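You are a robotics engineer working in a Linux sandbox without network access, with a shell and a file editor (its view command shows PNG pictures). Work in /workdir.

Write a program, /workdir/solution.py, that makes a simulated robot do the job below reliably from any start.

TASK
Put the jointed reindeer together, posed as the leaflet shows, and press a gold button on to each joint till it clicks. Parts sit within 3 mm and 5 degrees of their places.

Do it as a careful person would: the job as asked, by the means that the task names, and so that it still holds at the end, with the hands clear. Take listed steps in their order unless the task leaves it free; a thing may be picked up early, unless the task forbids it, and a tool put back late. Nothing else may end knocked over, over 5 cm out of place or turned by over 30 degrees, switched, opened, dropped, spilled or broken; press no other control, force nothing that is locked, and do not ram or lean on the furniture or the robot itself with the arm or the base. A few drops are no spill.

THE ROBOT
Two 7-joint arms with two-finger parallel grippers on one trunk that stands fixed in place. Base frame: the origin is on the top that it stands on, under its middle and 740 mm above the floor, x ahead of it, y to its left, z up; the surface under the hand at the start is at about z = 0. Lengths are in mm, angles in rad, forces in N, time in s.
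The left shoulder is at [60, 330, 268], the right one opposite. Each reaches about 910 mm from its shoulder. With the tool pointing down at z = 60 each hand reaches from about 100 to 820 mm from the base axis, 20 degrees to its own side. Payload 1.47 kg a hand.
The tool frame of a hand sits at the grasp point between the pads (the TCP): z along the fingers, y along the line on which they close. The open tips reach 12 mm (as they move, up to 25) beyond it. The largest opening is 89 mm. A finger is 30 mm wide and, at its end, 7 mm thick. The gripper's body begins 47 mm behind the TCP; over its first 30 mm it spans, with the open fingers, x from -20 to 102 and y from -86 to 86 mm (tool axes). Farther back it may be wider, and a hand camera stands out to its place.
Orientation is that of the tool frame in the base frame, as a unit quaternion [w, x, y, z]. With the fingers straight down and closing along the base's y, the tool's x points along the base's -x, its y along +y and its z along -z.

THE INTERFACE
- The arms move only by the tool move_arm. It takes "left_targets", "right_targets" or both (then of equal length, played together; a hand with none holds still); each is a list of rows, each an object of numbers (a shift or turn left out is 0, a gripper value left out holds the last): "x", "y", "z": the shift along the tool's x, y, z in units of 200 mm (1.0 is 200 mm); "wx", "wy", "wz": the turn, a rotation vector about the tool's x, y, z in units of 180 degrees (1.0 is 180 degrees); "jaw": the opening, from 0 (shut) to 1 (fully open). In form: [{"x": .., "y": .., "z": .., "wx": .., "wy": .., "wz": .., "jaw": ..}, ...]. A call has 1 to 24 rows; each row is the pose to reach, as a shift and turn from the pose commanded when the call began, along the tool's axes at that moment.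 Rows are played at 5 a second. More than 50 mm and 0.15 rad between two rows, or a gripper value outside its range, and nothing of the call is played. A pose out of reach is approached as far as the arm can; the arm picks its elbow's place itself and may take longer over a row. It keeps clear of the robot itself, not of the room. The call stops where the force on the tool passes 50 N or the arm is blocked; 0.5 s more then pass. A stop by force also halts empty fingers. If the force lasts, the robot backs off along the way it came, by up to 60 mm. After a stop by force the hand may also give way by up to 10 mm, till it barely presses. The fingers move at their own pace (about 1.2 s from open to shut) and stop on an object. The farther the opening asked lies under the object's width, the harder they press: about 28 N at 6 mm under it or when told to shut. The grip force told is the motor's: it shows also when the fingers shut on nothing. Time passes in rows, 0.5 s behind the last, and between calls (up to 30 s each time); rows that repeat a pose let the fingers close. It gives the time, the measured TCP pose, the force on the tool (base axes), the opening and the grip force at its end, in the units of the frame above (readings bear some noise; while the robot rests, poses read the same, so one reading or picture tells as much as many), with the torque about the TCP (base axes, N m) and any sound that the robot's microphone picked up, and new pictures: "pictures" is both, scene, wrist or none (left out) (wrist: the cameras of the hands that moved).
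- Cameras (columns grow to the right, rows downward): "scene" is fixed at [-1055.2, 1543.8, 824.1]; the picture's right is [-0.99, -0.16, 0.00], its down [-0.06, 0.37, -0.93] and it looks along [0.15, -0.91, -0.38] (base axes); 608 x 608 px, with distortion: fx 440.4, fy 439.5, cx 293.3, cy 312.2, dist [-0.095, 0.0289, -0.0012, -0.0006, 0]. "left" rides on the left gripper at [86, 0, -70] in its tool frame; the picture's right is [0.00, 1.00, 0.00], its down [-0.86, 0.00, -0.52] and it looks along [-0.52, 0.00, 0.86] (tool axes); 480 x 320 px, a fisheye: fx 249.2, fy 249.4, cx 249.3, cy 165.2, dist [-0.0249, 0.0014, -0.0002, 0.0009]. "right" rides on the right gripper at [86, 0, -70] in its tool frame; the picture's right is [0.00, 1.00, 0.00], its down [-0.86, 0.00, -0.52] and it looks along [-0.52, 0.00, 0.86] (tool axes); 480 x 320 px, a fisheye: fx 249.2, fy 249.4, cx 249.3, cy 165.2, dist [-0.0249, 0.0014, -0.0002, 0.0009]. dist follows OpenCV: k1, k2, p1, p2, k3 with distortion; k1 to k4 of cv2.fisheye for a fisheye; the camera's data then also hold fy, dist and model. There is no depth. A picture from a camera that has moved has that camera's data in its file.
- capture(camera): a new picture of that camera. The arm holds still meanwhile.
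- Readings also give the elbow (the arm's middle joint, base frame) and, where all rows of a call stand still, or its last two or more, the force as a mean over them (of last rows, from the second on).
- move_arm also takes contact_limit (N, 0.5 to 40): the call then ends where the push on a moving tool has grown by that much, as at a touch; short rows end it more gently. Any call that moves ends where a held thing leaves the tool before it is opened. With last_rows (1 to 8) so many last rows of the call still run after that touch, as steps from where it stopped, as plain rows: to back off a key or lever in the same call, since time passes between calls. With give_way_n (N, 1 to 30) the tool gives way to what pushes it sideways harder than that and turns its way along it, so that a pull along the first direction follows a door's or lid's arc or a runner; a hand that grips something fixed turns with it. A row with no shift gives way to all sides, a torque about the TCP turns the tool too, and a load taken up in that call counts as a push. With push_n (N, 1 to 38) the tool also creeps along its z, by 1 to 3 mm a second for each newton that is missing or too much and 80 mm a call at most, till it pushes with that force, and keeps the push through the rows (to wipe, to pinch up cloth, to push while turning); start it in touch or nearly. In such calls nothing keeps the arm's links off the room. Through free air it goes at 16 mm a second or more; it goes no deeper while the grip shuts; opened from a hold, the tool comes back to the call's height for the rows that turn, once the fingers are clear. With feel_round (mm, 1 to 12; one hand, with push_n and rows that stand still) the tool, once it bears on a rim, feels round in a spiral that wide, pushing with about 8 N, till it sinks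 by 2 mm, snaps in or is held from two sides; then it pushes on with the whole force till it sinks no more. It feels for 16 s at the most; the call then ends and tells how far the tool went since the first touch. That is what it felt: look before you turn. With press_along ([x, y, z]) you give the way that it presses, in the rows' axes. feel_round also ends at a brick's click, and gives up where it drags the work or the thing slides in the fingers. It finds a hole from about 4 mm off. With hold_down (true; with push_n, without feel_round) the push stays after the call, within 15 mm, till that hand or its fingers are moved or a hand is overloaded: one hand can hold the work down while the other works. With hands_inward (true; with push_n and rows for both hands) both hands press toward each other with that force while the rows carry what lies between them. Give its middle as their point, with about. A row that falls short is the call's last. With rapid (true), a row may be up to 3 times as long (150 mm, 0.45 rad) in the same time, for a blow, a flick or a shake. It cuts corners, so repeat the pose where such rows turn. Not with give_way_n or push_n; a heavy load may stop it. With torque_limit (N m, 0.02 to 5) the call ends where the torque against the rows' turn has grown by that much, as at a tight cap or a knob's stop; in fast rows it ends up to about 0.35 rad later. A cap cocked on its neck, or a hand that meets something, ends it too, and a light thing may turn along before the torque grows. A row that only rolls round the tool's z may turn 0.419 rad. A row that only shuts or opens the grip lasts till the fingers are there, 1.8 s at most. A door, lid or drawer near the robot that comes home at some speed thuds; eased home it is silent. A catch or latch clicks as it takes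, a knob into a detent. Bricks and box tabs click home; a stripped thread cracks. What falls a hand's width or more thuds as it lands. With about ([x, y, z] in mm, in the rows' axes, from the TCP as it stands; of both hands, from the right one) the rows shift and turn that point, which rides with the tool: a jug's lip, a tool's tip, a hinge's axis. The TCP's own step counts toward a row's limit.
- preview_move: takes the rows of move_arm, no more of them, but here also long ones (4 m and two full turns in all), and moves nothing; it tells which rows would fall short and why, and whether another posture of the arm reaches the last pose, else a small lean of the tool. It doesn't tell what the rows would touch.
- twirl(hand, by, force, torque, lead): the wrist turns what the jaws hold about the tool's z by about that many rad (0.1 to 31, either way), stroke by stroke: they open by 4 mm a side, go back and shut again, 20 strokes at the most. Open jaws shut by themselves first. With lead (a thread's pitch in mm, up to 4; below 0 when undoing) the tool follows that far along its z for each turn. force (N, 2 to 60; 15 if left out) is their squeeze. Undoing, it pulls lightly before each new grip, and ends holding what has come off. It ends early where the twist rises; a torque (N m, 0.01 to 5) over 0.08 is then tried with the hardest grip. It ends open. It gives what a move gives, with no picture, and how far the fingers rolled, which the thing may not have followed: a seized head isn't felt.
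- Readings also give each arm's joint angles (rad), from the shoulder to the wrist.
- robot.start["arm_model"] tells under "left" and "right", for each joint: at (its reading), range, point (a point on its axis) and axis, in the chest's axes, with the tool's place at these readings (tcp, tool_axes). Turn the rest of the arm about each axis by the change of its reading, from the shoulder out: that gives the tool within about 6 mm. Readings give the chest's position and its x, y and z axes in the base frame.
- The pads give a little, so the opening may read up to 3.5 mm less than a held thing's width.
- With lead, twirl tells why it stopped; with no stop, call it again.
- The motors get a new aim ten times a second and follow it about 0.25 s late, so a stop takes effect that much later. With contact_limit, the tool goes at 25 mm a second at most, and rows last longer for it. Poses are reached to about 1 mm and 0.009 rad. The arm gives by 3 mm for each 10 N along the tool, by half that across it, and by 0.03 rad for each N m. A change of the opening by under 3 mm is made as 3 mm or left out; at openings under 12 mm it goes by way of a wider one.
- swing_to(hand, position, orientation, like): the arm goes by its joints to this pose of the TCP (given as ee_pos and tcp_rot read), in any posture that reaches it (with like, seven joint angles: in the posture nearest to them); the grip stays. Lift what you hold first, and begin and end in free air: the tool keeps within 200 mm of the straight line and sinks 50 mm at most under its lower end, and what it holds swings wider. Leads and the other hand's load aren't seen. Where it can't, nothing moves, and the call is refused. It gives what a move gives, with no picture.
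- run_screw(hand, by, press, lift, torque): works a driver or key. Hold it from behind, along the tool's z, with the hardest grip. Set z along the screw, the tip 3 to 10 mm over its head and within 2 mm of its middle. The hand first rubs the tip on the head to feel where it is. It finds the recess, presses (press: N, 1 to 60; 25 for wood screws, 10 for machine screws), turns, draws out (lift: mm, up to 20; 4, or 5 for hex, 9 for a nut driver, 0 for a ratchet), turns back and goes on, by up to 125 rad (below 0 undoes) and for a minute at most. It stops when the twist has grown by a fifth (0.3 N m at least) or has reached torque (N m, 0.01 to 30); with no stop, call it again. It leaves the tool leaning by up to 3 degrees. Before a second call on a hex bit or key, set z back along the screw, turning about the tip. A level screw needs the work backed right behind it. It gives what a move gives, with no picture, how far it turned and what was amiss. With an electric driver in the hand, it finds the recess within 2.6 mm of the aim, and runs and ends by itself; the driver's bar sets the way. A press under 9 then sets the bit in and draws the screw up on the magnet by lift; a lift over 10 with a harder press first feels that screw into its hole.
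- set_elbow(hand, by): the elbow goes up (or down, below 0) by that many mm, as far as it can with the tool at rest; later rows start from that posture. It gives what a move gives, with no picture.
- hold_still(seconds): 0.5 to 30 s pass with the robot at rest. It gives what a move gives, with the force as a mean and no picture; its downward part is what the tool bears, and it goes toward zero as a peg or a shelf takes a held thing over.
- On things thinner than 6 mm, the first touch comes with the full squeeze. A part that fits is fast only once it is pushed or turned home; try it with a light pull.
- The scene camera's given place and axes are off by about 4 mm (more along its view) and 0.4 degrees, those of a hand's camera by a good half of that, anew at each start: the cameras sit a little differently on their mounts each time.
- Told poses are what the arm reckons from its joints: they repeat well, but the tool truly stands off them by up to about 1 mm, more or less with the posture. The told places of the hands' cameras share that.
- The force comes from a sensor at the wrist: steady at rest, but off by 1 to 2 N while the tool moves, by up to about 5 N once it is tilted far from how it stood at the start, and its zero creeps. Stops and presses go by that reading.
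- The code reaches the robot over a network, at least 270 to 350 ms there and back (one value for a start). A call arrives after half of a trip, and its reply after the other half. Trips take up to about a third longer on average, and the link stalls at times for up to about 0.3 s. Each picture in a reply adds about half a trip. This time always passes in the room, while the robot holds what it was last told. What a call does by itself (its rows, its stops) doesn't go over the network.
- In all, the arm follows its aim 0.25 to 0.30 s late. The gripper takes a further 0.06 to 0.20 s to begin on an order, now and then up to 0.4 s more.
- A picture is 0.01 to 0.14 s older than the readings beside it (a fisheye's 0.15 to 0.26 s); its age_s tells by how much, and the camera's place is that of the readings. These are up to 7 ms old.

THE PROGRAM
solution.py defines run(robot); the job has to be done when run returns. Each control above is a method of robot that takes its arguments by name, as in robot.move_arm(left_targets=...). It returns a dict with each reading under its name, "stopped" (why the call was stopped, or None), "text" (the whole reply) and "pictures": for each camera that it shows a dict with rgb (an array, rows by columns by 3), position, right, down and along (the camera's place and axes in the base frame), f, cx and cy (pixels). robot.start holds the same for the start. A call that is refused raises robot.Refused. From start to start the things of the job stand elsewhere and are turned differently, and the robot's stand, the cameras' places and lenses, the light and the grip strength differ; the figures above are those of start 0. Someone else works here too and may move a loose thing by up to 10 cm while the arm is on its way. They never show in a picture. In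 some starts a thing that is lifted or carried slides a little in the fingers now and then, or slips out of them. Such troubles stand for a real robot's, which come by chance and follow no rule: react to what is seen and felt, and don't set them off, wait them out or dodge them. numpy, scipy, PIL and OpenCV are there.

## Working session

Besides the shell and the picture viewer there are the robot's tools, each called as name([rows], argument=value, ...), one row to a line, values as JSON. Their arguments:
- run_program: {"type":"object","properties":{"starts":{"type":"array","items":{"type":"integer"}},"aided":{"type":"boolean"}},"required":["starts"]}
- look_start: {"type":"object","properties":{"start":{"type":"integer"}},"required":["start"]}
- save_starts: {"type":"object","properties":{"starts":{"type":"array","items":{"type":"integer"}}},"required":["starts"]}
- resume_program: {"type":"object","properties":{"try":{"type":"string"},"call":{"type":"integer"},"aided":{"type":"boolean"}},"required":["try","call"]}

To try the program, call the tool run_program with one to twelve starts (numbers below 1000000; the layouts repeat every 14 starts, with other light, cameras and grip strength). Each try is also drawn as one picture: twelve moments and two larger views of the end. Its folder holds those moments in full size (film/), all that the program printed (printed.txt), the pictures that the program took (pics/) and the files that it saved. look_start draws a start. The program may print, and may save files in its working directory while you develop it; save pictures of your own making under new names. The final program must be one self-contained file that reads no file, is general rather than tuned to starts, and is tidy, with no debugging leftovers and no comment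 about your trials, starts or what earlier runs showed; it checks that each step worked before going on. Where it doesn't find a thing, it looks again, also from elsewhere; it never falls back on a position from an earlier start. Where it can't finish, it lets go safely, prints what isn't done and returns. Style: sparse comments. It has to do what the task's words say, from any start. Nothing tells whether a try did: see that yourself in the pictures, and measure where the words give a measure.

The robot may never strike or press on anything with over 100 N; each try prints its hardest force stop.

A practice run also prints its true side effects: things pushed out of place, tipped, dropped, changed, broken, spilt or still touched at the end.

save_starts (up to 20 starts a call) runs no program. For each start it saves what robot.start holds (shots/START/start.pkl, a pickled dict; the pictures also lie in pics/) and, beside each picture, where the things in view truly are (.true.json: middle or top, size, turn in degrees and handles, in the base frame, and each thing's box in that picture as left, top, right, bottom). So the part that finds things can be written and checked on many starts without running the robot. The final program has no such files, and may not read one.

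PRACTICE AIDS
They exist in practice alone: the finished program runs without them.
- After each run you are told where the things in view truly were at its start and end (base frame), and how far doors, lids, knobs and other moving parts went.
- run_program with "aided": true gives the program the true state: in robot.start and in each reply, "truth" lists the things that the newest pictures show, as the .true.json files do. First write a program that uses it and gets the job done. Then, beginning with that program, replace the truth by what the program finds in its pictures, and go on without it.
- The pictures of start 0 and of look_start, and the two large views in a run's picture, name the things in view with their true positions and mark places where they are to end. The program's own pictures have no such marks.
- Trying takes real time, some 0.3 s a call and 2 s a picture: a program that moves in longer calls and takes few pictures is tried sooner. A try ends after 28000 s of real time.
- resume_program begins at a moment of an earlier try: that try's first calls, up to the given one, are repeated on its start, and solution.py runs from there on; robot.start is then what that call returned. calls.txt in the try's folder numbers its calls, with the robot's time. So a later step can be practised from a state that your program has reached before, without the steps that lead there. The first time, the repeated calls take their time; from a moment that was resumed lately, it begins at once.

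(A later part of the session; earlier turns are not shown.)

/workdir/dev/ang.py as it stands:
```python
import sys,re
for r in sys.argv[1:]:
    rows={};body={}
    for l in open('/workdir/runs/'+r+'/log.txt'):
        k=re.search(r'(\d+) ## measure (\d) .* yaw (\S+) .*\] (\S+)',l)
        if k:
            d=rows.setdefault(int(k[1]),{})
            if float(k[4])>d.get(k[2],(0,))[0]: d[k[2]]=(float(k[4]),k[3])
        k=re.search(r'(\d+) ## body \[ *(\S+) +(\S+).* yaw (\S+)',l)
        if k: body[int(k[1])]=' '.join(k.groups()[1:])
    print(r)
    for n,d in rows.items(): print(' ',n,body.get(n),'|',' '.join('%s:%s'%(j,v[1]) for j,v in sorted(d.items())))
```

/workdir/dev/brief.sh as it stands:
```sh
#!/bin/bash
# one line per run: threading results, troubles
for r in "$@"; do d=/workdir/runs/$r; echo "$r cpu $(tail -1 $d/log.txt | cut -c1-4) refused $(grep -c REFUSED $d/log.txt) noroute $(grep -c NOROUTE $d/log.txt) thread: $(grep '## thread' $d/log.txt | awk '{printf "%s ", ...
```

```bash
cd /tmp/fake; for k in 10 2 5 6 8 12 0 1; do echo $k $(grep -c NOROUTE $k/log.txt); done; grep -B2 -A1 NOROUTE 8/log.txt | cut -c1-220 | head -70
```

```text
10 0
2 1
5 14
6 1
8 33
12 8
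0 0
1 0
  82  289 left move [295. 320. 320.] err [-0. -0. -0.] f [0 0 0] w 27.0 clr 79 
  82  289 plans [(19.1, 29), (19.3, 30), (20.5, 38), (20.6, 28)]
  90  289 NOROUTE 36.0 [ 0.34 -1.01 -0.22  2.54 -0.13  1.46 -0.39] [ 0.75 -0.72  1.26  2.82 -2.17 -0.86  2.6 ]
  99  289 NOROUTE 36.0 [ 0.34 -1.01 -0.22  2.54 -0.13  1.46 -0.39] [ 0.78 -0.73  1.28  2.81 -2.15 -0.87  2.8 ]
 108  289 NOROUTE 36.0 [ 0.34 -1.01 -0.22  2.54 -0.13  1.46 -0.39] [ 0.64  0.36  1.82  2.69  2.53 -0.64 -0.43]
 116  289 NOROUTE 36.0 [ 0.34 -1.01 -0.22  2.54 -0.13  1.46 -0.39] [ 0.72 -0.71  1.24  2.84 -2.18 -0.85  2.41]
 128  289 NOROUTE 22.0 [ 0.34 -1.01 -0.22  2.54 -0.13  1.46 -0.39] [ 0.75 -0.72  1.26  2.82 -2.17 -0.86  2.6 ]
 139  289 NOROUTE 22.0 [ 0.34 -1.01 -0.22  2.54 -0.13  1.46 -0.39] [ 0.78 -0.73  1.28  2.81 -2.15 -0.87  2.8 ]
 151  289 NOROUTE 22.0 [ 0.34 -1.01 -0.22  2.54 -0.13  1.46 -0.39] [ 0.64  0.36  1.82  2.69  2.53 -0.64 -0.43]
 160  289 NOROUTE 22.0 [ 0.34 -1.01 -0.22  2.54 -0.13  1.46 -0.39] [ 0.72 -0.71  1.24  2.84 -2.18 -0.85  2.41]
 170  289 NOROUTE 22.0 [ 0.34 -1.01 -0.22  2.54 -0.13  1.46 -0.39] [ 0.75 -0.72  1.26  2.82 -2.17 -0.86  2.6 ]
 179  289 NOROUTE 22.0 [ 0.34 -1.01 -0.22  2.54 -0.13  1.46 -0.39] [ 0.78 -0.73  1.28  2.81 -2.15 -0.87  2.8 ]
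 190  289 NOROUTE 22.0 [ 0.34 -1.01 -0.22  2.54 -0.13  1.46 -0.39] [ 0.64  0.36  1.82  2.69  2.53 -0.64 -0.43]
 201  289 NOROUTE 22.0 [ 0.34 -1.01 -0.22  2.54 -0.13  1.46 -0.39] [ 0.72 -0.71  1.24  2.84 -2.18 -0.85  2.41]
 206  290 left swing [455. 266. 378.] [ 0.3  -0.78  0.07  2.62 -0.9   0.71  0.53] dq 0.0 clr 77 
--
 206  304 ## held [ 0.04  0.03 -0.  ] yaw -0.0 tilt [-0. -0.] 1.0
 206  304 plans [(4.1, 6), (4.2, 6), (4.4, 6), (4.8, 6)]
 214  304 NOROUTE 36.0 [ 0.75 -0.72  1.26  2.83 -2.16 -0.86  2.6 ] [ 0.68  0.17  0.36  2.39 -0.1   0.6   2.57]
 222  304 NOROUTE 36.0 [ 0.75 -0.72  1.26  2.83 -2.16 -0.86  2.6 ] [ 0.45  0.19  0.59  2.38 -0.18  0.61  2.63]
 230  304 NOROUTE 36.0 [ 0.75 -0.72  1.26  2.83 -2.16 -0.86  2.6 ] [ 0.93  0.16  0.12  2.39 -0.03  0.6   2.52]
 238  304 NOROUTE 36.0 [ 0.75 -0.72  1.26  2.83 -2.16 -0.86  2.6 ] [ 1.18  0.16 -0.13  2.39  0.04  0.6   2.47]
 245  304 NOROUTE 22.0 [ 0.75 -0.72  1.26  2.83 -2.16 -0.86  2.6 ] [ 0.68  0.17  0.36  2.39 -0.1   0.6   2.57]
 253  304 NOROUTE 22.0 [ 0.75 -0.72  1.26  2.83 -2.16 -0.86  2.6 ] [ 0.45  0.19  0.59  2.38 -0.18  0.61  2.63]
 261  305 left swing [-63. 172. 193.] [ 1.15 -0.79  0.69  2.63 -2.61 -1.07  1.75] dq 0.0 clr 22 
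--
 265  324 left move [196.2 -28.7 195.7] err [-0.  0. -0.] f [0 0 0] w 70.0 clr 111 
 265  324 plans [(5.3, 90), (5.4, 90), (5.5, 0), (5.5, 0)]
 270  324 NOROUTE 36.0 [ 0.95 -0.2   0.39  2.34 -0.24  1.08  1.98] [ 2.08 -0.55  0.63  2.97 -0.21  0.92  2.21]
 275  324 NOROUTE 36.0 [ 0.95 -0.2   0.39  2.34 -0.24  1.08  1.98] [ 2.28 -0.49  0.39  2.96 -0.36  0.96  2.33]
 280  324 NOROUTE 36.0 [ 0.95 -0.2   0.39  2.34 -0.24  1.08  1.98] [ 1.94 -0.54  0.55  2.85  0.09  1.    2.34]
 285  324 NOROUTE 36.0 [ 0.95 -0.2   0.39  2.34 -0.24  1.08  1.98] [ 2.17 -0.49  0.31  2.85 -0.06  1.    2.47]
 286  325 left swing [ 87. 100. 122.] [ 1.44 -0.6   0.24  2.88 -0.14  1.    2.04] dq 0.0 clr 28 
--
 301  394 left swing [295. 320. 320.] [ 0.34 -1.01 -0.22  2.54 -0.13  1.46 -0.39] dq 0.0 clr 79 
 301  394 plans [(5.1, 2), (5.1, 2), (5.1, 2), (5.3, 58)]
 306  394 NOROUTE 36.0 [ 0.36 -1.01 -0.23  2.54 -0.14  1.46 -0.37] [ 2.12 -0.41  0.61  2.84 -0.03  1.14  2.65]
 312  394 NOROUTE 36.0 [ 0.36 -1.01 -0.23  2.54 -0.14  1.46 -0.37] [ 1.9  -0.5   0.85  2.84  0.1   1.14  2.53]
 317  394 NOROUTE 36.0 [ 0.36 -1.01 -0.23  2.54 -0.14  1.46 -0.37] [ 2.31 -0.37  0.4   2.84 -0.12  1.14  2.73]
 318  395 right swing [ 302. -256.  228.] [ 0.5  -0.75 -0.2   2.65 -0.08  1.29 -1.09] dq 0.0 clr 35 
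--
 323  399 right move [ 118.4 -164.    87.5] err [-0. -0.  0.] f [0 0 0] w 70.0 clr 66 
 323  399 plans [(65.6, 25), (65.7, 25), (65.7, 25), (65.8, 25)]
 328  399 NOROUTE 36.0 [ 1.05 -0.34 -0.1   2.83  0.21  1.16 -2.83] [ 1.37 -0.27  0.99  2.81  0.53  1.13  0.06]
 332  399 NOROUTE 36.0 [ 1.05 -0.34 -0.1   2.83  0.21  1.16 -2.83] [ 1.57 -0.22  0.77  2.82  0.46  1.1   0.12]
 336  399 NOROUTE 36.0 [ 1.05 -0.34 -0.1   2.83  0.21  1.16 -2.83] [ 1.81 -0.18  0.51  2.82  0.4   1.07  0.17]
 341  399 NOROUTE 36.0 [ 1.05 -0.34 -0.1   2.83  0.21  1.16 -2.83] [ 2.08 -0.17  0.24  2.83  0.35  1.05  0.22]
 345  400 right swing [-111. -235.   68.] [ 1.44 -0.54  0.73  2.98  0.93  1.21 -1.68] dq 0.0 clr 24 
--
 345  412 right move [ -93.8 -240.5   51.6] err [-0. -0.  0.] f [0 0 0] w 14.0 clr 43 
 345  412 plans [(6.5, 9), (6.5, 9), (6.8, 9), (7.2, 9)]
 350  412 NOROUTE 36.0 [ 1.36 -0.27  0.99  2.81  0.53  1.13  0.06] [ 0.55 -0.21  0.44  2.79  0.53  1.09  0.33]
 354  412 NOROUTE 36.0 [ 1.36 -0.27  0.99  2.81  0.53  1.13  0.06] [ 1.39 -0.21 -0.43  2.81  0.36  1.02  0.47]
 358  412 NOROUTE 36.0 [ 1.36 -0.27  0.99  2.81  0.53  1.13  0.06] [ 0.06 -0.3   0.94  2.78  0.66  1.17  0.21]
 362  412 NOROUTE 36.0 [ 1.36 -0.27  0.99  2.81  0.53  1.13  0.06] [-0.09 -0.38  1.1   2.77  0.73  1.23  0.15]
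 368  413 right swing [-111. -235.   68.] [ 1.44 -0.54  0.73  2.98  0.93  1.21 -1.67] dq 0.0 clr 25 
```

run_program(starts=[22,24,26,33], aided=true)

```text
start 22: the program ran to its end; ended at 1227 s after 667 calls; force stops 0; side effects: none; picture: runs/028_start22/film.png
truly, at the start (base frame, mm): reindeer body middle [214.0, -5.0, 7.0], turned -62.0 degrees; reindeer hind leg middle [268.0, 360.0, 14.0], turned -83.0 degrees; reindeer hind leg middle [282.0, 247.0, 14.0], turned -83.0 degrees; reindeer foreleg middle [274.0, 303.0, 14.0], turned -83.0 degrees; reindeer foreleg middle [288.0, 190.0, 14.0], turned -83.0 degrees; reindeer tail middle [182.0, -182.0, 14.0], turned -97.0 degrees; reindeer head middle [186.0, -279.0, 14.0], turned -97.0 degrees; snap button middle [70.0, -113.0, 5.0], turned -123.0 degrees; snap button middle [4.0, 163.0, 5.0], turned -58.0 degrees; snap button middle [9.0, -221.0, 5.0], turned -123.0 degrees; snap button middle [13.0, 117.0, 5.0], turned -63.0 degrees; snap button middle [21.0, -259.0, 5.0], turned -80.0 degrees; snap button middle [157.0, 166.0, 5.0], turned -99.0 degrees; leaflet middle [509.0, -15.0, 131.0], turned -88.0 degrees; ribbed rest middle [278.0, 275.0, 6.0], turned 7.0 degrees; ribbed rest middle [187.0, -239.0, 6.0], turned -7.0 degrees
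truly, at the end (base frame, mm): reindeer body middle [228.0, 6.0, 7.0], turned -63.0 degrees; reindeer hind leg middle [166.0, 0.0, 6.0], turned -63.0 degrees; reindeer hind leg middle [148.0, 47.0, 6.0], turned -85.0 degrees; reindeer foreleg middle [213.0, -85.0, 6.0], turned -41.0 degrees; reindeer foreleg middle [186.0, -43.0, 6.0], turned -62.0 degrees; reindeer tail middle [219.0, 90.0, 6.0], turned -14.0 degrees; reindeer head middle [318.0, -53.0, 6.0], turned -73.0 degrees; snap button middle [222.0, -24.0, 13.0], turned 89.0 degrees; snap button middle [215.0, 72.0, 13.0], turned -178.0 degrees; snap button middle [201.0, 17.0, 13.0], turned 176.0 degrees; snap button middle [272.0, -40.0, 13.0], turned 24.0 degrees; snap button middle [239.0, -55.0, 13.0], turned 91.0 degrees; snap button middle [188.0, 49.0, 13.0], turned -159.0 degrees; ribbed rest middle [278.0, 275.0, 6.0], turned 7.0 degrees; ribbed rest middle [187.0, -239.0, 6.0], turned -7.0 degrees; leaflet middle [509.0, -15.0, 131.0], turned -88.0 degrees
Trying again: stopped (left hand): the held thing left the tool; the commanded pose is now the measured one
Trying again: the fingers met something
The reindeer is finished.

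start 24: the program ran to its end; ended at 917 s after 518 calls; force stops 0; side effects: none; picture: runs/028_start24/film.png
truly, at the start (base frame, mm): reindeer body middle [192.0, -23.0, 7.0], turned -91.0 degrees; reindeer hind leg middle [305.0, 335.0, 14.0], turned -109.0 degrees; reindeer hind leg middle [267.0, 228.0, 14.0], turned -109.0 degrees; reindeer foreleg middle [285.0, 281.0, 14.0], turned -109.0 degrees; reindeer foreleg middle [247.0, 174.0, 14.0], turned -109.0 degrees; reindeer tail middle [204.0, -204.0, 14.0], turned -85.0 degrees; reindeer head middle [228.0, -298.0, 14.0], turned -85.0 degrees; snap button middle [32.0, -131.0, 5.0], turned -70.0 degrees; snap button middle [164.0, 278.0, 5.0], turned -112.0 degrees; snap button middle [47.0, -176.0, 5.0], turned -73.0 degrees; snap button middle [140.0, 242.0, 5.0], turned -115.0 degrees; snap button middle [75.0, -222.0, 5.0], turned -99.0 degrees; snap button middle [27.0, 210.0, 5.0], turned -115.0 degrees; leaflet middle [506.0, -10.0, 131.0], turned -90.0 degrees; ribbed rest middle [276.0, 255.0, 6.0], turned -19.0 degrees; ribbed rest middle [221.0, -258.0, 6.0], turned 5.0 degrees
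truly, at the end (base frame, mm): reindeer body middle [216.0, -25.0, 7.0], turned -91.0 degrees; reindeer hind leg middle [165.0, 49.0, 6.0], turned -114.0 degrees; reindeer hind leg middle [158.0, -1.0, 6.0], turned -92.0 degrees; reindeer foreleg middle [160.0, -99.0, 6.0], turned -68.0 degrees; reindeer foreleg middle [156.0, -48.0, 6.0], turned -91.0 degrees; reindeer tail middle [248.0, 54.0, 6.0], turned -42.0 degrees; reindeer head middle [269.0, -119.0, 6.0], turned -101.0 degrees; snap button middle [201.0, 32.0, 13.0], turned -130.0 degrees; snap button middle [196.0, -49.0, 13.0], turned -111.0 degrees; snap button middle [234.0, -87.0, 13.0], turned 47.0 degrees; snap button middle [198.0, -84.0, 13.0], turned -146.0 degrees; snap button middle [236.0, 39.0, 13.0], turned -68.0 degrees; snap button middle [197.0, -3.0, 13.0], turned -145.0 degrees; ribbed rest middle [276.0, 255.0, 6.0], turned -19.0 degrees; ribbed rest middle [221.0, -258.0, 6.0], turned 5.0 degrees; leaflet middle [506.0, -10.0, 131.0], turned -90.0 degrees
The reindeer is finished.

start 26: the program ran to its end; ended at 1058 s after 581 calls; force stops 0; side effects: none; picture: runs/028_start26/film.png
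truly, at the start (base frame, mm): reindeer body middle [147.0, 11.0, 7.0], turned -56.0 degrees; reindeer hind leg middle [260.0, 346.0, 14.0], turned -115.0 degrees; reindeer hind leg middle [212.0, 242.0, 14.0], turned -115.0 degrees; reindeer foreleg middle [235.0, 294.0, 14.0], turned -115.0 degrees; reindeer foreleg middle [188.0, 190.0, 14.0], turned -115.0 degrees; reindeer tail middle [236.0, -202.0, 14.0], turned -119.0 degrees; reindeer head middle [202.0, -293.0, 14.0], turned -119.0 degrees; leaflet middle [521.0, -47.0, 131.0], turned -91.0 degrees; ribbed rest middle [224.0, 268.0, 6.0], turned -25.0 degrees; ribbed rest middle [219.0, -256.0, 6.0], turned -29.0 degrees
truly, at the end (base frame, mm): reindeer body middle [225.0, 29.0, 7.0], turned -55.0 degrees; reindeer hind leg middle [164.0, 13.0, 6.0], turned -55.0 degrees; reindeer hind leg middle [141.0, 58.0, 6.0], turned -79.0 degrees; reindeer foreleg middle [191.0, -26.0, 6.0], turned -55.0 degrees; reindeer foreleg middle [224.0, -65.0, 6.0], turned -31.0 degrees; reindeer tail middle [205.0, 110.0, 6.0], turned -7.0 degrees; reindeer head middle [323.0, -16.0, 6.0], turned -65.0 degrees; snap button middle [276.0, -11.0, 13.0], turned -161.0 degrees; snap button middle [245.0, -30.0, 13.0], turned 124.0 degrees; snap button middle [179.0, 65.0, 13.0], turned -122.0 degrees; snap button middle [197.0, 35.0, 13.0], turned 140.0 degrees; snap button middle [203.0, 92.0, 13.0], turned 91.0 degrees; snap button middle [224.0, -3.0, 13.0], turned 148.0 degrees; ribbed rest middle [224.0, 268.0, 6.0], turned -25.0 degrees; ribbed rest middle [219.0, -256.0, 6.0], turned -29.0 degrees; leaflet middle [521.0, -47.0, 131.0], turned -91.0 degrees
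The reindeer is finished.

start 33: the program ran to its end; ended at 1021 s after 532 calls; force stops 0; side effects: none; picture: runs/028_start33/film.png
truly, at the start (base frame, mm): reindeer body middle [140.0, 31.0, 7.0], turned -60.0 degrees; reindeer hind leg middle [230.0, 372.0, 14.0], turned -97.0 degrees; reindeer hind leg middle [216.0, 259.0, 14.0], turned -97.0 degrees; reindeer foreleg middle [222.0, 315.0, 14.0], turned -97.0 degrees; reindeer foreleg middle [209.0, 201.0, 14.0], turned -97.0 degrees; reindeer tail middle [194.0, -181.0, 14.0], turned -75.0 degrees; reindeer head middle [234.0, -270.0, 14.0], turned -75.0 degrees; snap button middle [-17.0, -106.0, 5.0], turned -86.0 degrees; snap button middle [72.0, 182.0, 5.0], turned -63.0 degrees; snap button middle [89.0, -137.0, 5.0], turned -53.0 degrees; snap button middle [37.0, 248.0, 5.0], turned -84.0 degrees; snap button middle [74.0, -201.0, 5.0], turned -104.0 degrees; snap button middle [78.0, 215.0, 5.0], turned -85.0 degrees; leaflet middle [517.0, -46.0, 131.0], turned -95.0 degrees; ribbed rest middle [219.0, 287.0, 6.0], turned -7.0 degrees; ribbed rest middle [221.0, -232.0, 6.0], turned 15.0 degrees
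truly, at the end (base frame, mm): reindeer body middle [211.0, 55.0, 7.0], turned -60.0 degrees; reindeer hind leg middle [148.0, 45.0, 6.0], turned -61.0 degrees; reindeer hind leg middle [129.0, 91.0, 6.0], turned -83.0 degrees; reindeer foreleg middle [201.0, -38.0, 5.0], turned -37.0 degrees; reindeer foreleg middle [171.0, 4.0, 6.0], turned -60.0 degrees; reindeer tail middle [197.0, 138.0, 6.0], turned -11.0 degrees; reindeer head middle [304.0, 1.0, 6.0], turned -70.0 degrees; snap button middle [225.0, -6.0, 13.0], turned 33.0 degrees; snap button middle [206.0, 24.0, 13.0], turned -64.0 degrees; snap button middle [195.0, 120.0, 13.0], turned -173.0 degrees; snap button middle [183.0, 64.0, 13.0], turned 35.0 degrees; snap button middle [257.0, 11.0, 13.0], turned -105.0 degrees; snap button middle [168.0, 96.0, 13.0], turned 156.0 degrees; ribbed rest middle [219.0, 287.0, 6.0], turned -7.0 degrees; ribbed rest middle [221.0, -232.0, 6.0], turned 15.0 degrees; leaflet middle [517.0, -46.0, 131.0], turned -95.0 degrees
The reindeer is finished.
```

```bash
cd /workdir/runs; bash ../dev/brief.sh 028_*; python3 /tmp/sw.py 28 | tail -20; grep -n -B12 -A45 "TROUBLE stopped" 028_start22/log.txt | grep -v seen | cut -c1-210
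```

```text
028_start22 cpu  214 refused 5 noroute 12 thread: 0.2 -0.2 0.2 0.4 0.7 0.4 2.1 1.8 2.0 1.6 1.2 1.1 
 114 left swing [234. -81.  99.] [-0.16 -0.02  1.26  2.65 -0.58  0.07  1.22] dq 0.02 clr 60 time: 237.7 / heard: thud / stopped (left hand): the held thing left the tool; the commanded pose is now the measured one
 114 ## TROUBLE stopped (left hand): the held thing left the tool; the commanded pose is now the measured one
 506 ## TROUBLE the fingers met something
 213 ## held  0.27 -3.4   0.01 yaw -0.1 tilt 0.  0.3 0.98
 345 ## held  0.11  0.32 -0.   yaw -0.0 tilt -0.  0. 0.54
  658 227.49 4.97 -62.9 | 0:0.1 1:0.7 2:1.3 3:-0.9 4:0.7 5:-0.1
028_start24 cpu  110 refused 7 noroute 1 thread: 0.7 0.5 0.1 0.0 0.6 0.5 1.4 1.3 1.7 1.3 1.3 1.5 
  509 214.67 -24.82 -91.1 | 0:-0.1 1:-0.3 2:0.1 3:0.0 4:0.9 5:0.1
028_start26 cpu  148 refused 16 noroute 3 thread: 0.2 0.1 0.1 0.0 0.1 0.4 1.7 1.6 1.7 1.6 1.2 1.4 
  562 224.72 26.72 -54.9 | 0:-1.1 1:0.3 2:0.6 3:0.3 4:-1.2 5:0.0
028_start33 cpu  156 refused 10 noroute 10 thread: 0.4 0.2 0.4 -0.1 0.6 0.6 1.4 1.4 1.4 1.3 1.4 1.4 
  519 209.5 53.55 -59.9 | 0:0.1 1:-0.5 2:0.4 3:-0.4 4:0.8 5:0.5
  100.0..150.0 n    1 refused   0 drift>.15   0 >.35  0 >1  0
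sink
    0.0.. 10.0 n  676 refused  38 drift>.15   4 >.35  1 >1  0
   10.0.. 30.0 n    1 refused   0 drift>.15   0 >.35  0 >1  0
   30.0.. 50.0 n    1 refused   0 drift>.15   0 >.35  0 >1  0
hop
    0.0..  0.2 n   93 refused   0 drift>.15   2 >.35  0 >1  0
    0.2..  0.5 n  201 refused   5 drift>.15   0 >.35  0 >1  0
    0.5..  0.8 n  224 refused   8 drift>.15   2 >.35  1 >1  0
    0.8..  1.1 n  160 refused  25 drift>.15   0 >.35  0 >1  0
swivel
    0.0..  0.5 n  627 refused  35 drift>.15   5 >.35  1 >1  0
    0.5..  1.0 n   68 refused   3 drift>.15   0 >.35  0 >1  0
elbow y
  100.0..150.0 n    8 refused   0 drift>.15   0 >.35  0 >1  0
  150.0..200.0 n   41 refused   2 drift>.15   0 >.35  0 >1  0
  200.0..300.0 n  182 refused  19 drift>.15   5 >.35  1 >1  0
  300.0..400.0 n  302 refused  14 drift>.15   0 >.35  0 >1  0
  400.0..500.0 n  161 refused   3 drift>.15   0 >.35  0 >1  0
  500.0..700.0 n    1 refused   0 drift>.15   0 >.35  0 >1  0
274-  49  106 left move [271.3 362.6  37.6] err [-0.2  0.2 -0.2] f [-0.1  0.7 -0.2] w 34.8 clr 38 time: 222.3
275-  49  107 left move [271.3 362.6  37.7] err [-0.2  0.2 -0.2] f [ 0.   0.6 -0.2] w 34.8 clr 38 time: 223.4
276-  49  108 left move [271.3 362.6  37.7] err [-0.2  0.2 -0.2] f [-0.1  0.5 -0.1] w 22.4 clr 38 time: 225.1
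277-  49  109 left move [271.3 362.6  59.7] err [-0.2  0.1  0.5] f [-0.2  0.5 -0.3] w 22.4 clr 41 time: 226.5
278-  49  110 look
279-  49  110 ## held [-0.68  0.16 -0.25] yaw -0.3 tilt [-0.1  0.4] 0.93
280-  49  110 plans [(5.7, 0), (5.7, 0), (5.8, 0), (6.0, 0)]
281-  51  111 left swing [297. 172.  80.] [-1.11 -0.22  1.22  2.69 -2.15 -0.6   1.78] dq 0.01 clr 54 time: 231.8
282-  52  112 left swing [326.   2. 110.] [-0.64 -0.12  1.24  2.67 -1.37 -0.27  1.5 ] dq 0.06 clr 47 time: 234.0
283-  52  112 REFUSED left 36.0 [-0.68 -0.13  1.28  2.66 -1.42 -0.27  1.55] [-0.16 -0.02  1.26  2.65 -0.58  0.07  1.22] 22.4
284-  52  113 left swing [296. -53. 114.] [-0.42 -0.07  1.27  2.65 -1.   -0.1   1.38] dq 0.08 clr 58 time: 235.8
285-  52  114 left swing [234. -81.  99.] [-0.16 -0.02  1.26  2.65 -0.58  0.07  1.22] dq 0.02 clr 60 time: 237.7 / heard: thud / stopped (left hand): the held thing left the tool; the commanded pose is now the 
286:  52  114 ## TROUBLE stopped (left hand): the held thing left the tool; the commanded pose is now the measured one
287-  52  115 left move [233.3 -80.7  98.9] err [ 0.2 -0.   0. ] f [-0.5  0.6  0. ] w 0.0 clr 60 time: 239.1
288-  52  115 plans [(2.1, 16), (2.6, 16), (3.0, 16), (3.0, 16)]
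289-  52  116 left swing [255. -77. 134.] [-0.05 -0.01  1.25  2.39 -0.41  0.65  1.84] dq 0.13 clr 100 time: 240.9
290-  52  117 left swing [209. -52. 196.] [ 0.08 -0.    1.23  2.12 -0.22  1.25  2.45] dq 0.25 clr 91 time: 242.8
291-  52  118 left move [198.8 -52.  195.7] err [-0.1 -0.  -0.3] f [ 0.1  0.3 -0.2] w 70.0 clr 96 time: 245.1
292-  52  119 look
296-  52  119 ## found body 0.95 [229.42   1.53   4.  ] yaw -61.9 tilt [ 0. -0.]
297-  53  119 ## body [229.42   1.54   4.  ] yaw -61.9 tilt [ 0. -0.] 1.0
298-  53  119 ## measure 0 [ 0.18  0.22 -0.01] yaw 0.4 tilt [0.3 3.1] 1.0
299-  53  120 left move [208.8 -52.  195.7] err [-0.2  0.4 -0.3] f [ 0.1  0.6 -0.1] w 70.0 clr 91 time: 247.7
300-  53  120 plans [(2.2, 56), (2.4, 48), (2.5, 48), (2.5, 56)]
301-  53  121 left swing [287. -50. 106.] [-0.24  0.31  1.18  2.29  0.02  0.76 -1.71] dq 0.01 clr 84 time: 253.3
302-  53  122 left move [286.6 -50.  105.7] err [ 0.3  0.2 -0.1] f [ 0.1  0.6 -0.1] w 70.0 clr 84 time: 254.6
303-  53  123 look
306-  53  123 ## found hind leg 0.91 [ 285.46 -103.53    4.  ] yaw -91.2 tilt [-0.  0.]
307-  54  124 left move [286.6 -50.  105.7] err [ 0.3  0.2 -0.1] f [-0.1  0.7 -0.2] w 34.0 clr 88 time: 257.6
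308-  54  124 plans [(16.1, 0), (16.2, 0), (16.3, 0), (16.5, 0)]
309-  54  125 left swing [ 249. -100.   61.] [ 0.52  0.33  0.65  2.23 -0.32  0.67  1.15] dq 0.04 clr 77 time: 261.9
310-  54  126 left move [ 248.5 -100.5   47.6] err [ 0.1 -0.1  0.2] f [-0.3  0.4  0. ] w 34.0 clr 72 time: 263.2
311-  54  127 look
312-  54  127 ## pick hind leg [ 0.42 -0.45 -0.  ] yaw 0.1 tilt [0. 0.] 0.99 [ -2.3  -37.    21.57] yaw 77.3 tilt [0. 0.]
313-  54  128 left move [ 248.  -101.    37.6] err [-0.   0.1 -0.5] f [-0.2  0.5  0. ] w 34.0 clr 69 time: 264.7
314-  54  129 left move [ 248.  -101.    25.6] err [ 0.3 -0.   0. ] f [-0.5  0.3  0.2] w 34.4 clr 66 time: 266.9 / stopped in row 5 (left hand): the force on the tool changed by as much as was asked; the comman
315-  54  130 left move [ 248.  -101.    25.6] err [ 0.3 -0.   0. ] f [-0.5  0.3  0.3] w 34.4 clr 66 time: 268.0
316-  54  131 left move [ 248.  -101.    25.6] err [ 0.4 -0.   0.7] f [-0.1  0.3  1.8] w 22.4 clr 65 time: 270.1
317-  54  132 left move [ 248.  -101.    47.6] err [-0.  -0.1 -0.3] f [-0.4  0.3 -0.2] w 22.4 clr 73 time: 271.5
318-  54  133 left move [ 248.5 -100.5   61.4] err [ 0.3  0.1 -0.3] f [-0.5  0.5 -0.3] w 22.4 clr 77 time: 272.6
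319-  54  134 look
320-  54  134 ## held [-0.72  0.7   0.02] yaw -0.4 tilt [-0.2  0.1] 0.96
321-  54  134 plans [(1.5, 0), (2.0, 0), (2.1, 0), (2.8, 0)]
322-  54  135 left swing [179.  -4.  62.] [ 0.64 -0.07  0.6   2.66  0.08  0.53  1.44] dq 0.08 clr 53 time: 274.7
323-  54  136 left move [169.2  -3.7  44.4] err [-0.1 -0.1  0. ] f [-0.2  0.4  0. ] w 22.4 clr 38 time: 275.9
324-  54  137 look
325-  54  137 ## held [-0.08  0.07  0.09] yaw 0.1 tilt [ 0.2 -0. ] 1.0
326-  54  137 ## body [230.04   1.2    4.  ] yaw -61.9 tilt [ 0. -0.] 1.0
327-  54  138 left move [169.8  -4.1  41.8] err [0.2 0.1 0.1] f [-0.4  0.5  0. ] w 22.4 clr 39 time: 277.8
328-  54  139 left move [169.6  -4.2  40.3] err [ 0.4  0.2 -0.3] f [-0.4  0.5 -0.2] w 22.4 clr 38 time: 278.8
329-  54  140 left move [169.6  -4.2  35.7] err [-0.3 -0.1  0.5] f [-0.4  0.6  0. ] w 22.4 clr 37 time: 283.9
330-  54  141 left move [169.6  -4.2  30.6] err [-0.  -0.2 -0.5] f [-0.4  0.5 -0.7] w 22.0 clr 35 time: 285.8
331-  54  141 ## thread 0 0 -0.2 [-0.19 -0.26]
```

```bash
cd /workdir/runs; grep -n -B14 -A60 "TROUBLE the fingers" 028_start22/log.txt | grep -v seen | cut -c1-190; grep -i refus 028_start22/calls.txt | head -3 | cut -c1-600
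```

```text
965- 173  494 right swing [-151. -147.   93.] [ 2.05 -0.44  0.59  2.86 -0.03  0.72  2.51] dq 0.07 clr 52 time: 924.7
966- 173  495 right swing [ -71. -133.  120.] [ 2.29 -0.71 -0.25  2.96 -0.06  0.9  -2.16] dq 0.02 clr 36 time: 930.9
967- 173  496 right swing [ -60. -142.  121.] [ 2.34 -0.81 -0.51  2.98 -0.11  0.96 -2.09] dq 0.03 clr 38 time: 932.3
968- 173  497 right swing [ -52. -156.  120.] [ 2.38 -0.86 -0.7   2.98 -0.15  1.03 -2.04] dq 0.03 clr 42 time: 933.6
969- 173  498 right swing [  52. -136.  118.] [ 2.27 -0.67 -0.68  2.82 -0.37  1.24 -2.28] dq 0.01 clr 37 time: 934.9
970- 173  499 right swing [ 140. -157.   88.] [ 2.22 -0.49 -1.15  2.7  -0.36  1.26 -2.73] dq 0.02 clr 76 time: 936.5
971- 173  500 right swing [295.   9. 205.] [ 1.25 -0.45 -0.2   2.74 -1.31  0.5  -0.14] dq 0.03 clr 69 time: 940.4
972- 173  501 right swing [173. -45.  95.] [ 0.28 -0.42  0.75  2.78 -2.27 -0.27  2.45] dq 0.13 clr 39 time: 944.3
973- 173  502 right swing [ 120. -160.   62.] [ 0.16 -0.23  0.92  2.75 -2.79 -0.56  2.61] dq 0.06 clr 21 time: 946.0
974- 173  503 right move [  20.  -159.8   49.5] err [-0.2  0.1 -0.3] f [-0.2 -0.8  0.5] w 27.2 clr 8 time: 947.8
975- 173  504 look
976- 173  504 ## pick button [-0.11 -1.23 -0.  ] yaw 0.0 tilt [-0. -0.] 0.96 [ 0.    0.   19.16] yaw 74.5 tilt [0. 0.]
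977- 173  505 right move [  19.9 -161.1   39.5] err [0.2 0.3 0.2] f [-0.6 -0.2  0. ] w 27.2 clr 6 time: 949.7
978- 173  506 right move [  19.9 -161.1   27.5] err [0.1 0.1 4.3] f [-0.5 -0.5 -0.1] w 27.2 clr 0 time: 952.0 / right hand out of reach, approached as far as the arm can: row 5 (row 5: the a
979: 173  506 ## TROUBLE the fingers met something
980- 173  507 right move [  20.  -161.    51.8] err [-0.   0.2  0. ] f [-0.4 -1.   0. ] w 27.2 clr 7 time: 953.4
981- 174  508 right move [ 120.  -161.    61.9] err [ 0.5 -0.   0.3] f [-0.1 -0.8  0. ] w 27.2 clr 19 time: 955.6
982- 174  508 plans [(3.6, 16), (3.8, 16), (4.0, 24), (4.1, 24)]
983- 174  509 right swing [208. -50. 196.] [ 0.02 -0.4   0.81  2.38 -2.64 -0.8   2.62] dq 0.06 clr 109 time: 957.0
984- 174  510 right move [197.6 -49.8 195.7] err [ 0.2  0.  -0.2] f [-0.1 -0.4 -0.1] w 70.4 clr 108 time: 958.9
985- 174  511 look
990- 175  511 ## found body 0.94 [227.44   3.51   4.  ] yaw -62.9 tilt [ 0. -0.]
991- 175  511 ## body [227.43   3.51   4.  ] yaw -62.9 tilt [ 0. -0.] 1.0
992- 175  511 ## measure 0 [-0.26  0.05  0.  ] yaw 0.1 tilt [0.1 1.3] 1.0
993- 175  511 ## measure 1 [-0.19  0.16 -0.01] yaw 0.4 tilt [0.1 2.9] 1.0
994- 175  511 ## measure 2 [-0.4  -0.28 -0.01] yaw 0.2 tilt [-0.1  2.8] 1.0
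995- 175  511 ## measure 3 [-0.1  -0.04 -0.01] yaw -1.3 tilt [-0.1  2.7] 1.0
996- 175  511 ## measure 4 [0.   0.12 0.  ] yaw 0.4 tilt [-0.1 -1.5] 1.0
997- 175  511 ## measure 5 [0.34 0.34 0.02] yaw -0.0 tilt [-0.1 -0.7] 0.91
998- 175  512 right move [207.6 -49.8 195.7] err [0.1 0.2 0. ] f [-0.7 -0.3 -0.1] w 70.4 clr 109 time: 961.6
999- 175  512 plans [(2.4, 16), (2.6, 24), (2.7, 16), (2.9, 24)]
1000- 175  513 right swing [207. -50. 196.] [-0.02 -0.43  0.83  2.39 -2.61 -0.81  2.58] dq 0.06 clr 108 time: 962.7
1001- 175  514 right move [196.8 -49.6 195.7] err [-0.4  0.5 -0.7] f [-0.5 -0.9  0. ] w 70.4 clr 108 time: 964.0
1002- 175  515 look
1006- 176  515 ## found body 0.94 [227.3    3.47   4.  ] yaw -62.9 tilt [ 0. -0.]
1007- 176  515 ## body [227.3    3.48   4.  ] yaw -62.9 tilt [ 0. -0.] 1.0
1008- 176  515 ## measure 0 [-0.19  0.05 -0.  ] yaw 0.1 tilt [0.1 1.3] 1.0
1009- 176  515 ## measure 1 [-0.17  0.16 -0.01] yaw 0.4 tilt [-0.   3.1] 1.0
1010- 176  515 ## measure 2 [-0.37 -0.25 -0.01] yaw 0.1 tilt [-0.   2.9] 1.0
1011- 176  515 ## measure 3 [-0.07 -0.07 -0.01] yaw -1.4 tilt [-0.2  2.8] 1.0
1012- 176  515 ## measure 4 [0.01 0.11 0.  ] yaw 0.3 tilt [-0.1 -1.6] 1.0
1013- 176  515 ## measure 5 [0.35 0.34 0.02] yaw 0.1 tilt [-0.2 -0.8] 0.91
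1014- 177  516 right move [206.8 -49.6 195.7] err [0.1 0.3 0. ] f [-0.4 -0.8  0. ] w 70.4 clr 108 time: 967.5
1015- 177  516 plans [(4.9, 64), (5.1, 64), (5.6, 64), (6.6, 88)]
1016- 178  517 right swing [ 109. -111.  115.] [-0.08 -0.5   1.08  2.63 -2.48 -0.86  1.32] dq 0.01 clr 37 time: 970.6
1017- 178  518 right swing [  30. -167.  106.] [-0.18 -0.8   1.36  2.69 -2.33 -1.22 -0.59] dq 0.05 clr 32 time: 973.8
1018- 178  519 right move [  39.7 -166.8  105.7] err [ 0.1  0.4 -0.2] f [-0.4 -0.7  0.4] w 70.4 clr 28 time: 975.1
1019- 178  520 look
1033- 178  520 ## found button 0.95 [   9.52 -220.76    8.3 ] yaw 0.0 tilt [-0.  0.]
1034- 185  521 right move [  29.7 -166.8  105.7] err [ 0.3  0.2 -0.3] f [-0.4 -1.   0.2] w 70.4 clr 32 time: 983.9
1035- 185  522 right move [  29.7 -166.8  105.7] err [ 0.1  0.1 -0.5] f [-0.2 -0.9  0.2] w 26.4 clr 32 time: 985.5
1036- 185  522 plans [(53.3, 127), (54.0, 126), (54.5, 127), (54.6, 126)]
1037- 186  523 right swing [ 117. -158.   88.] [-0.62 -0.8   1.5   2.59 -2.37 -1.12  0.94] dq 0.01 clr 45 time: 988.9
1038- 186  524 right swing [ 127. -163.   77.] [-0.72 -0.8   1.59  2.57 -2.38 -1.1   1.56] dq 0.03 clr 43 time: 990.6
1039- 186  525 right swing [  98. -174.   63.] [-0.72 -0.78  1.73  2.57 -2.39 -1.09  2.27] dq 0.04 clr 46 time: 992.5
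```

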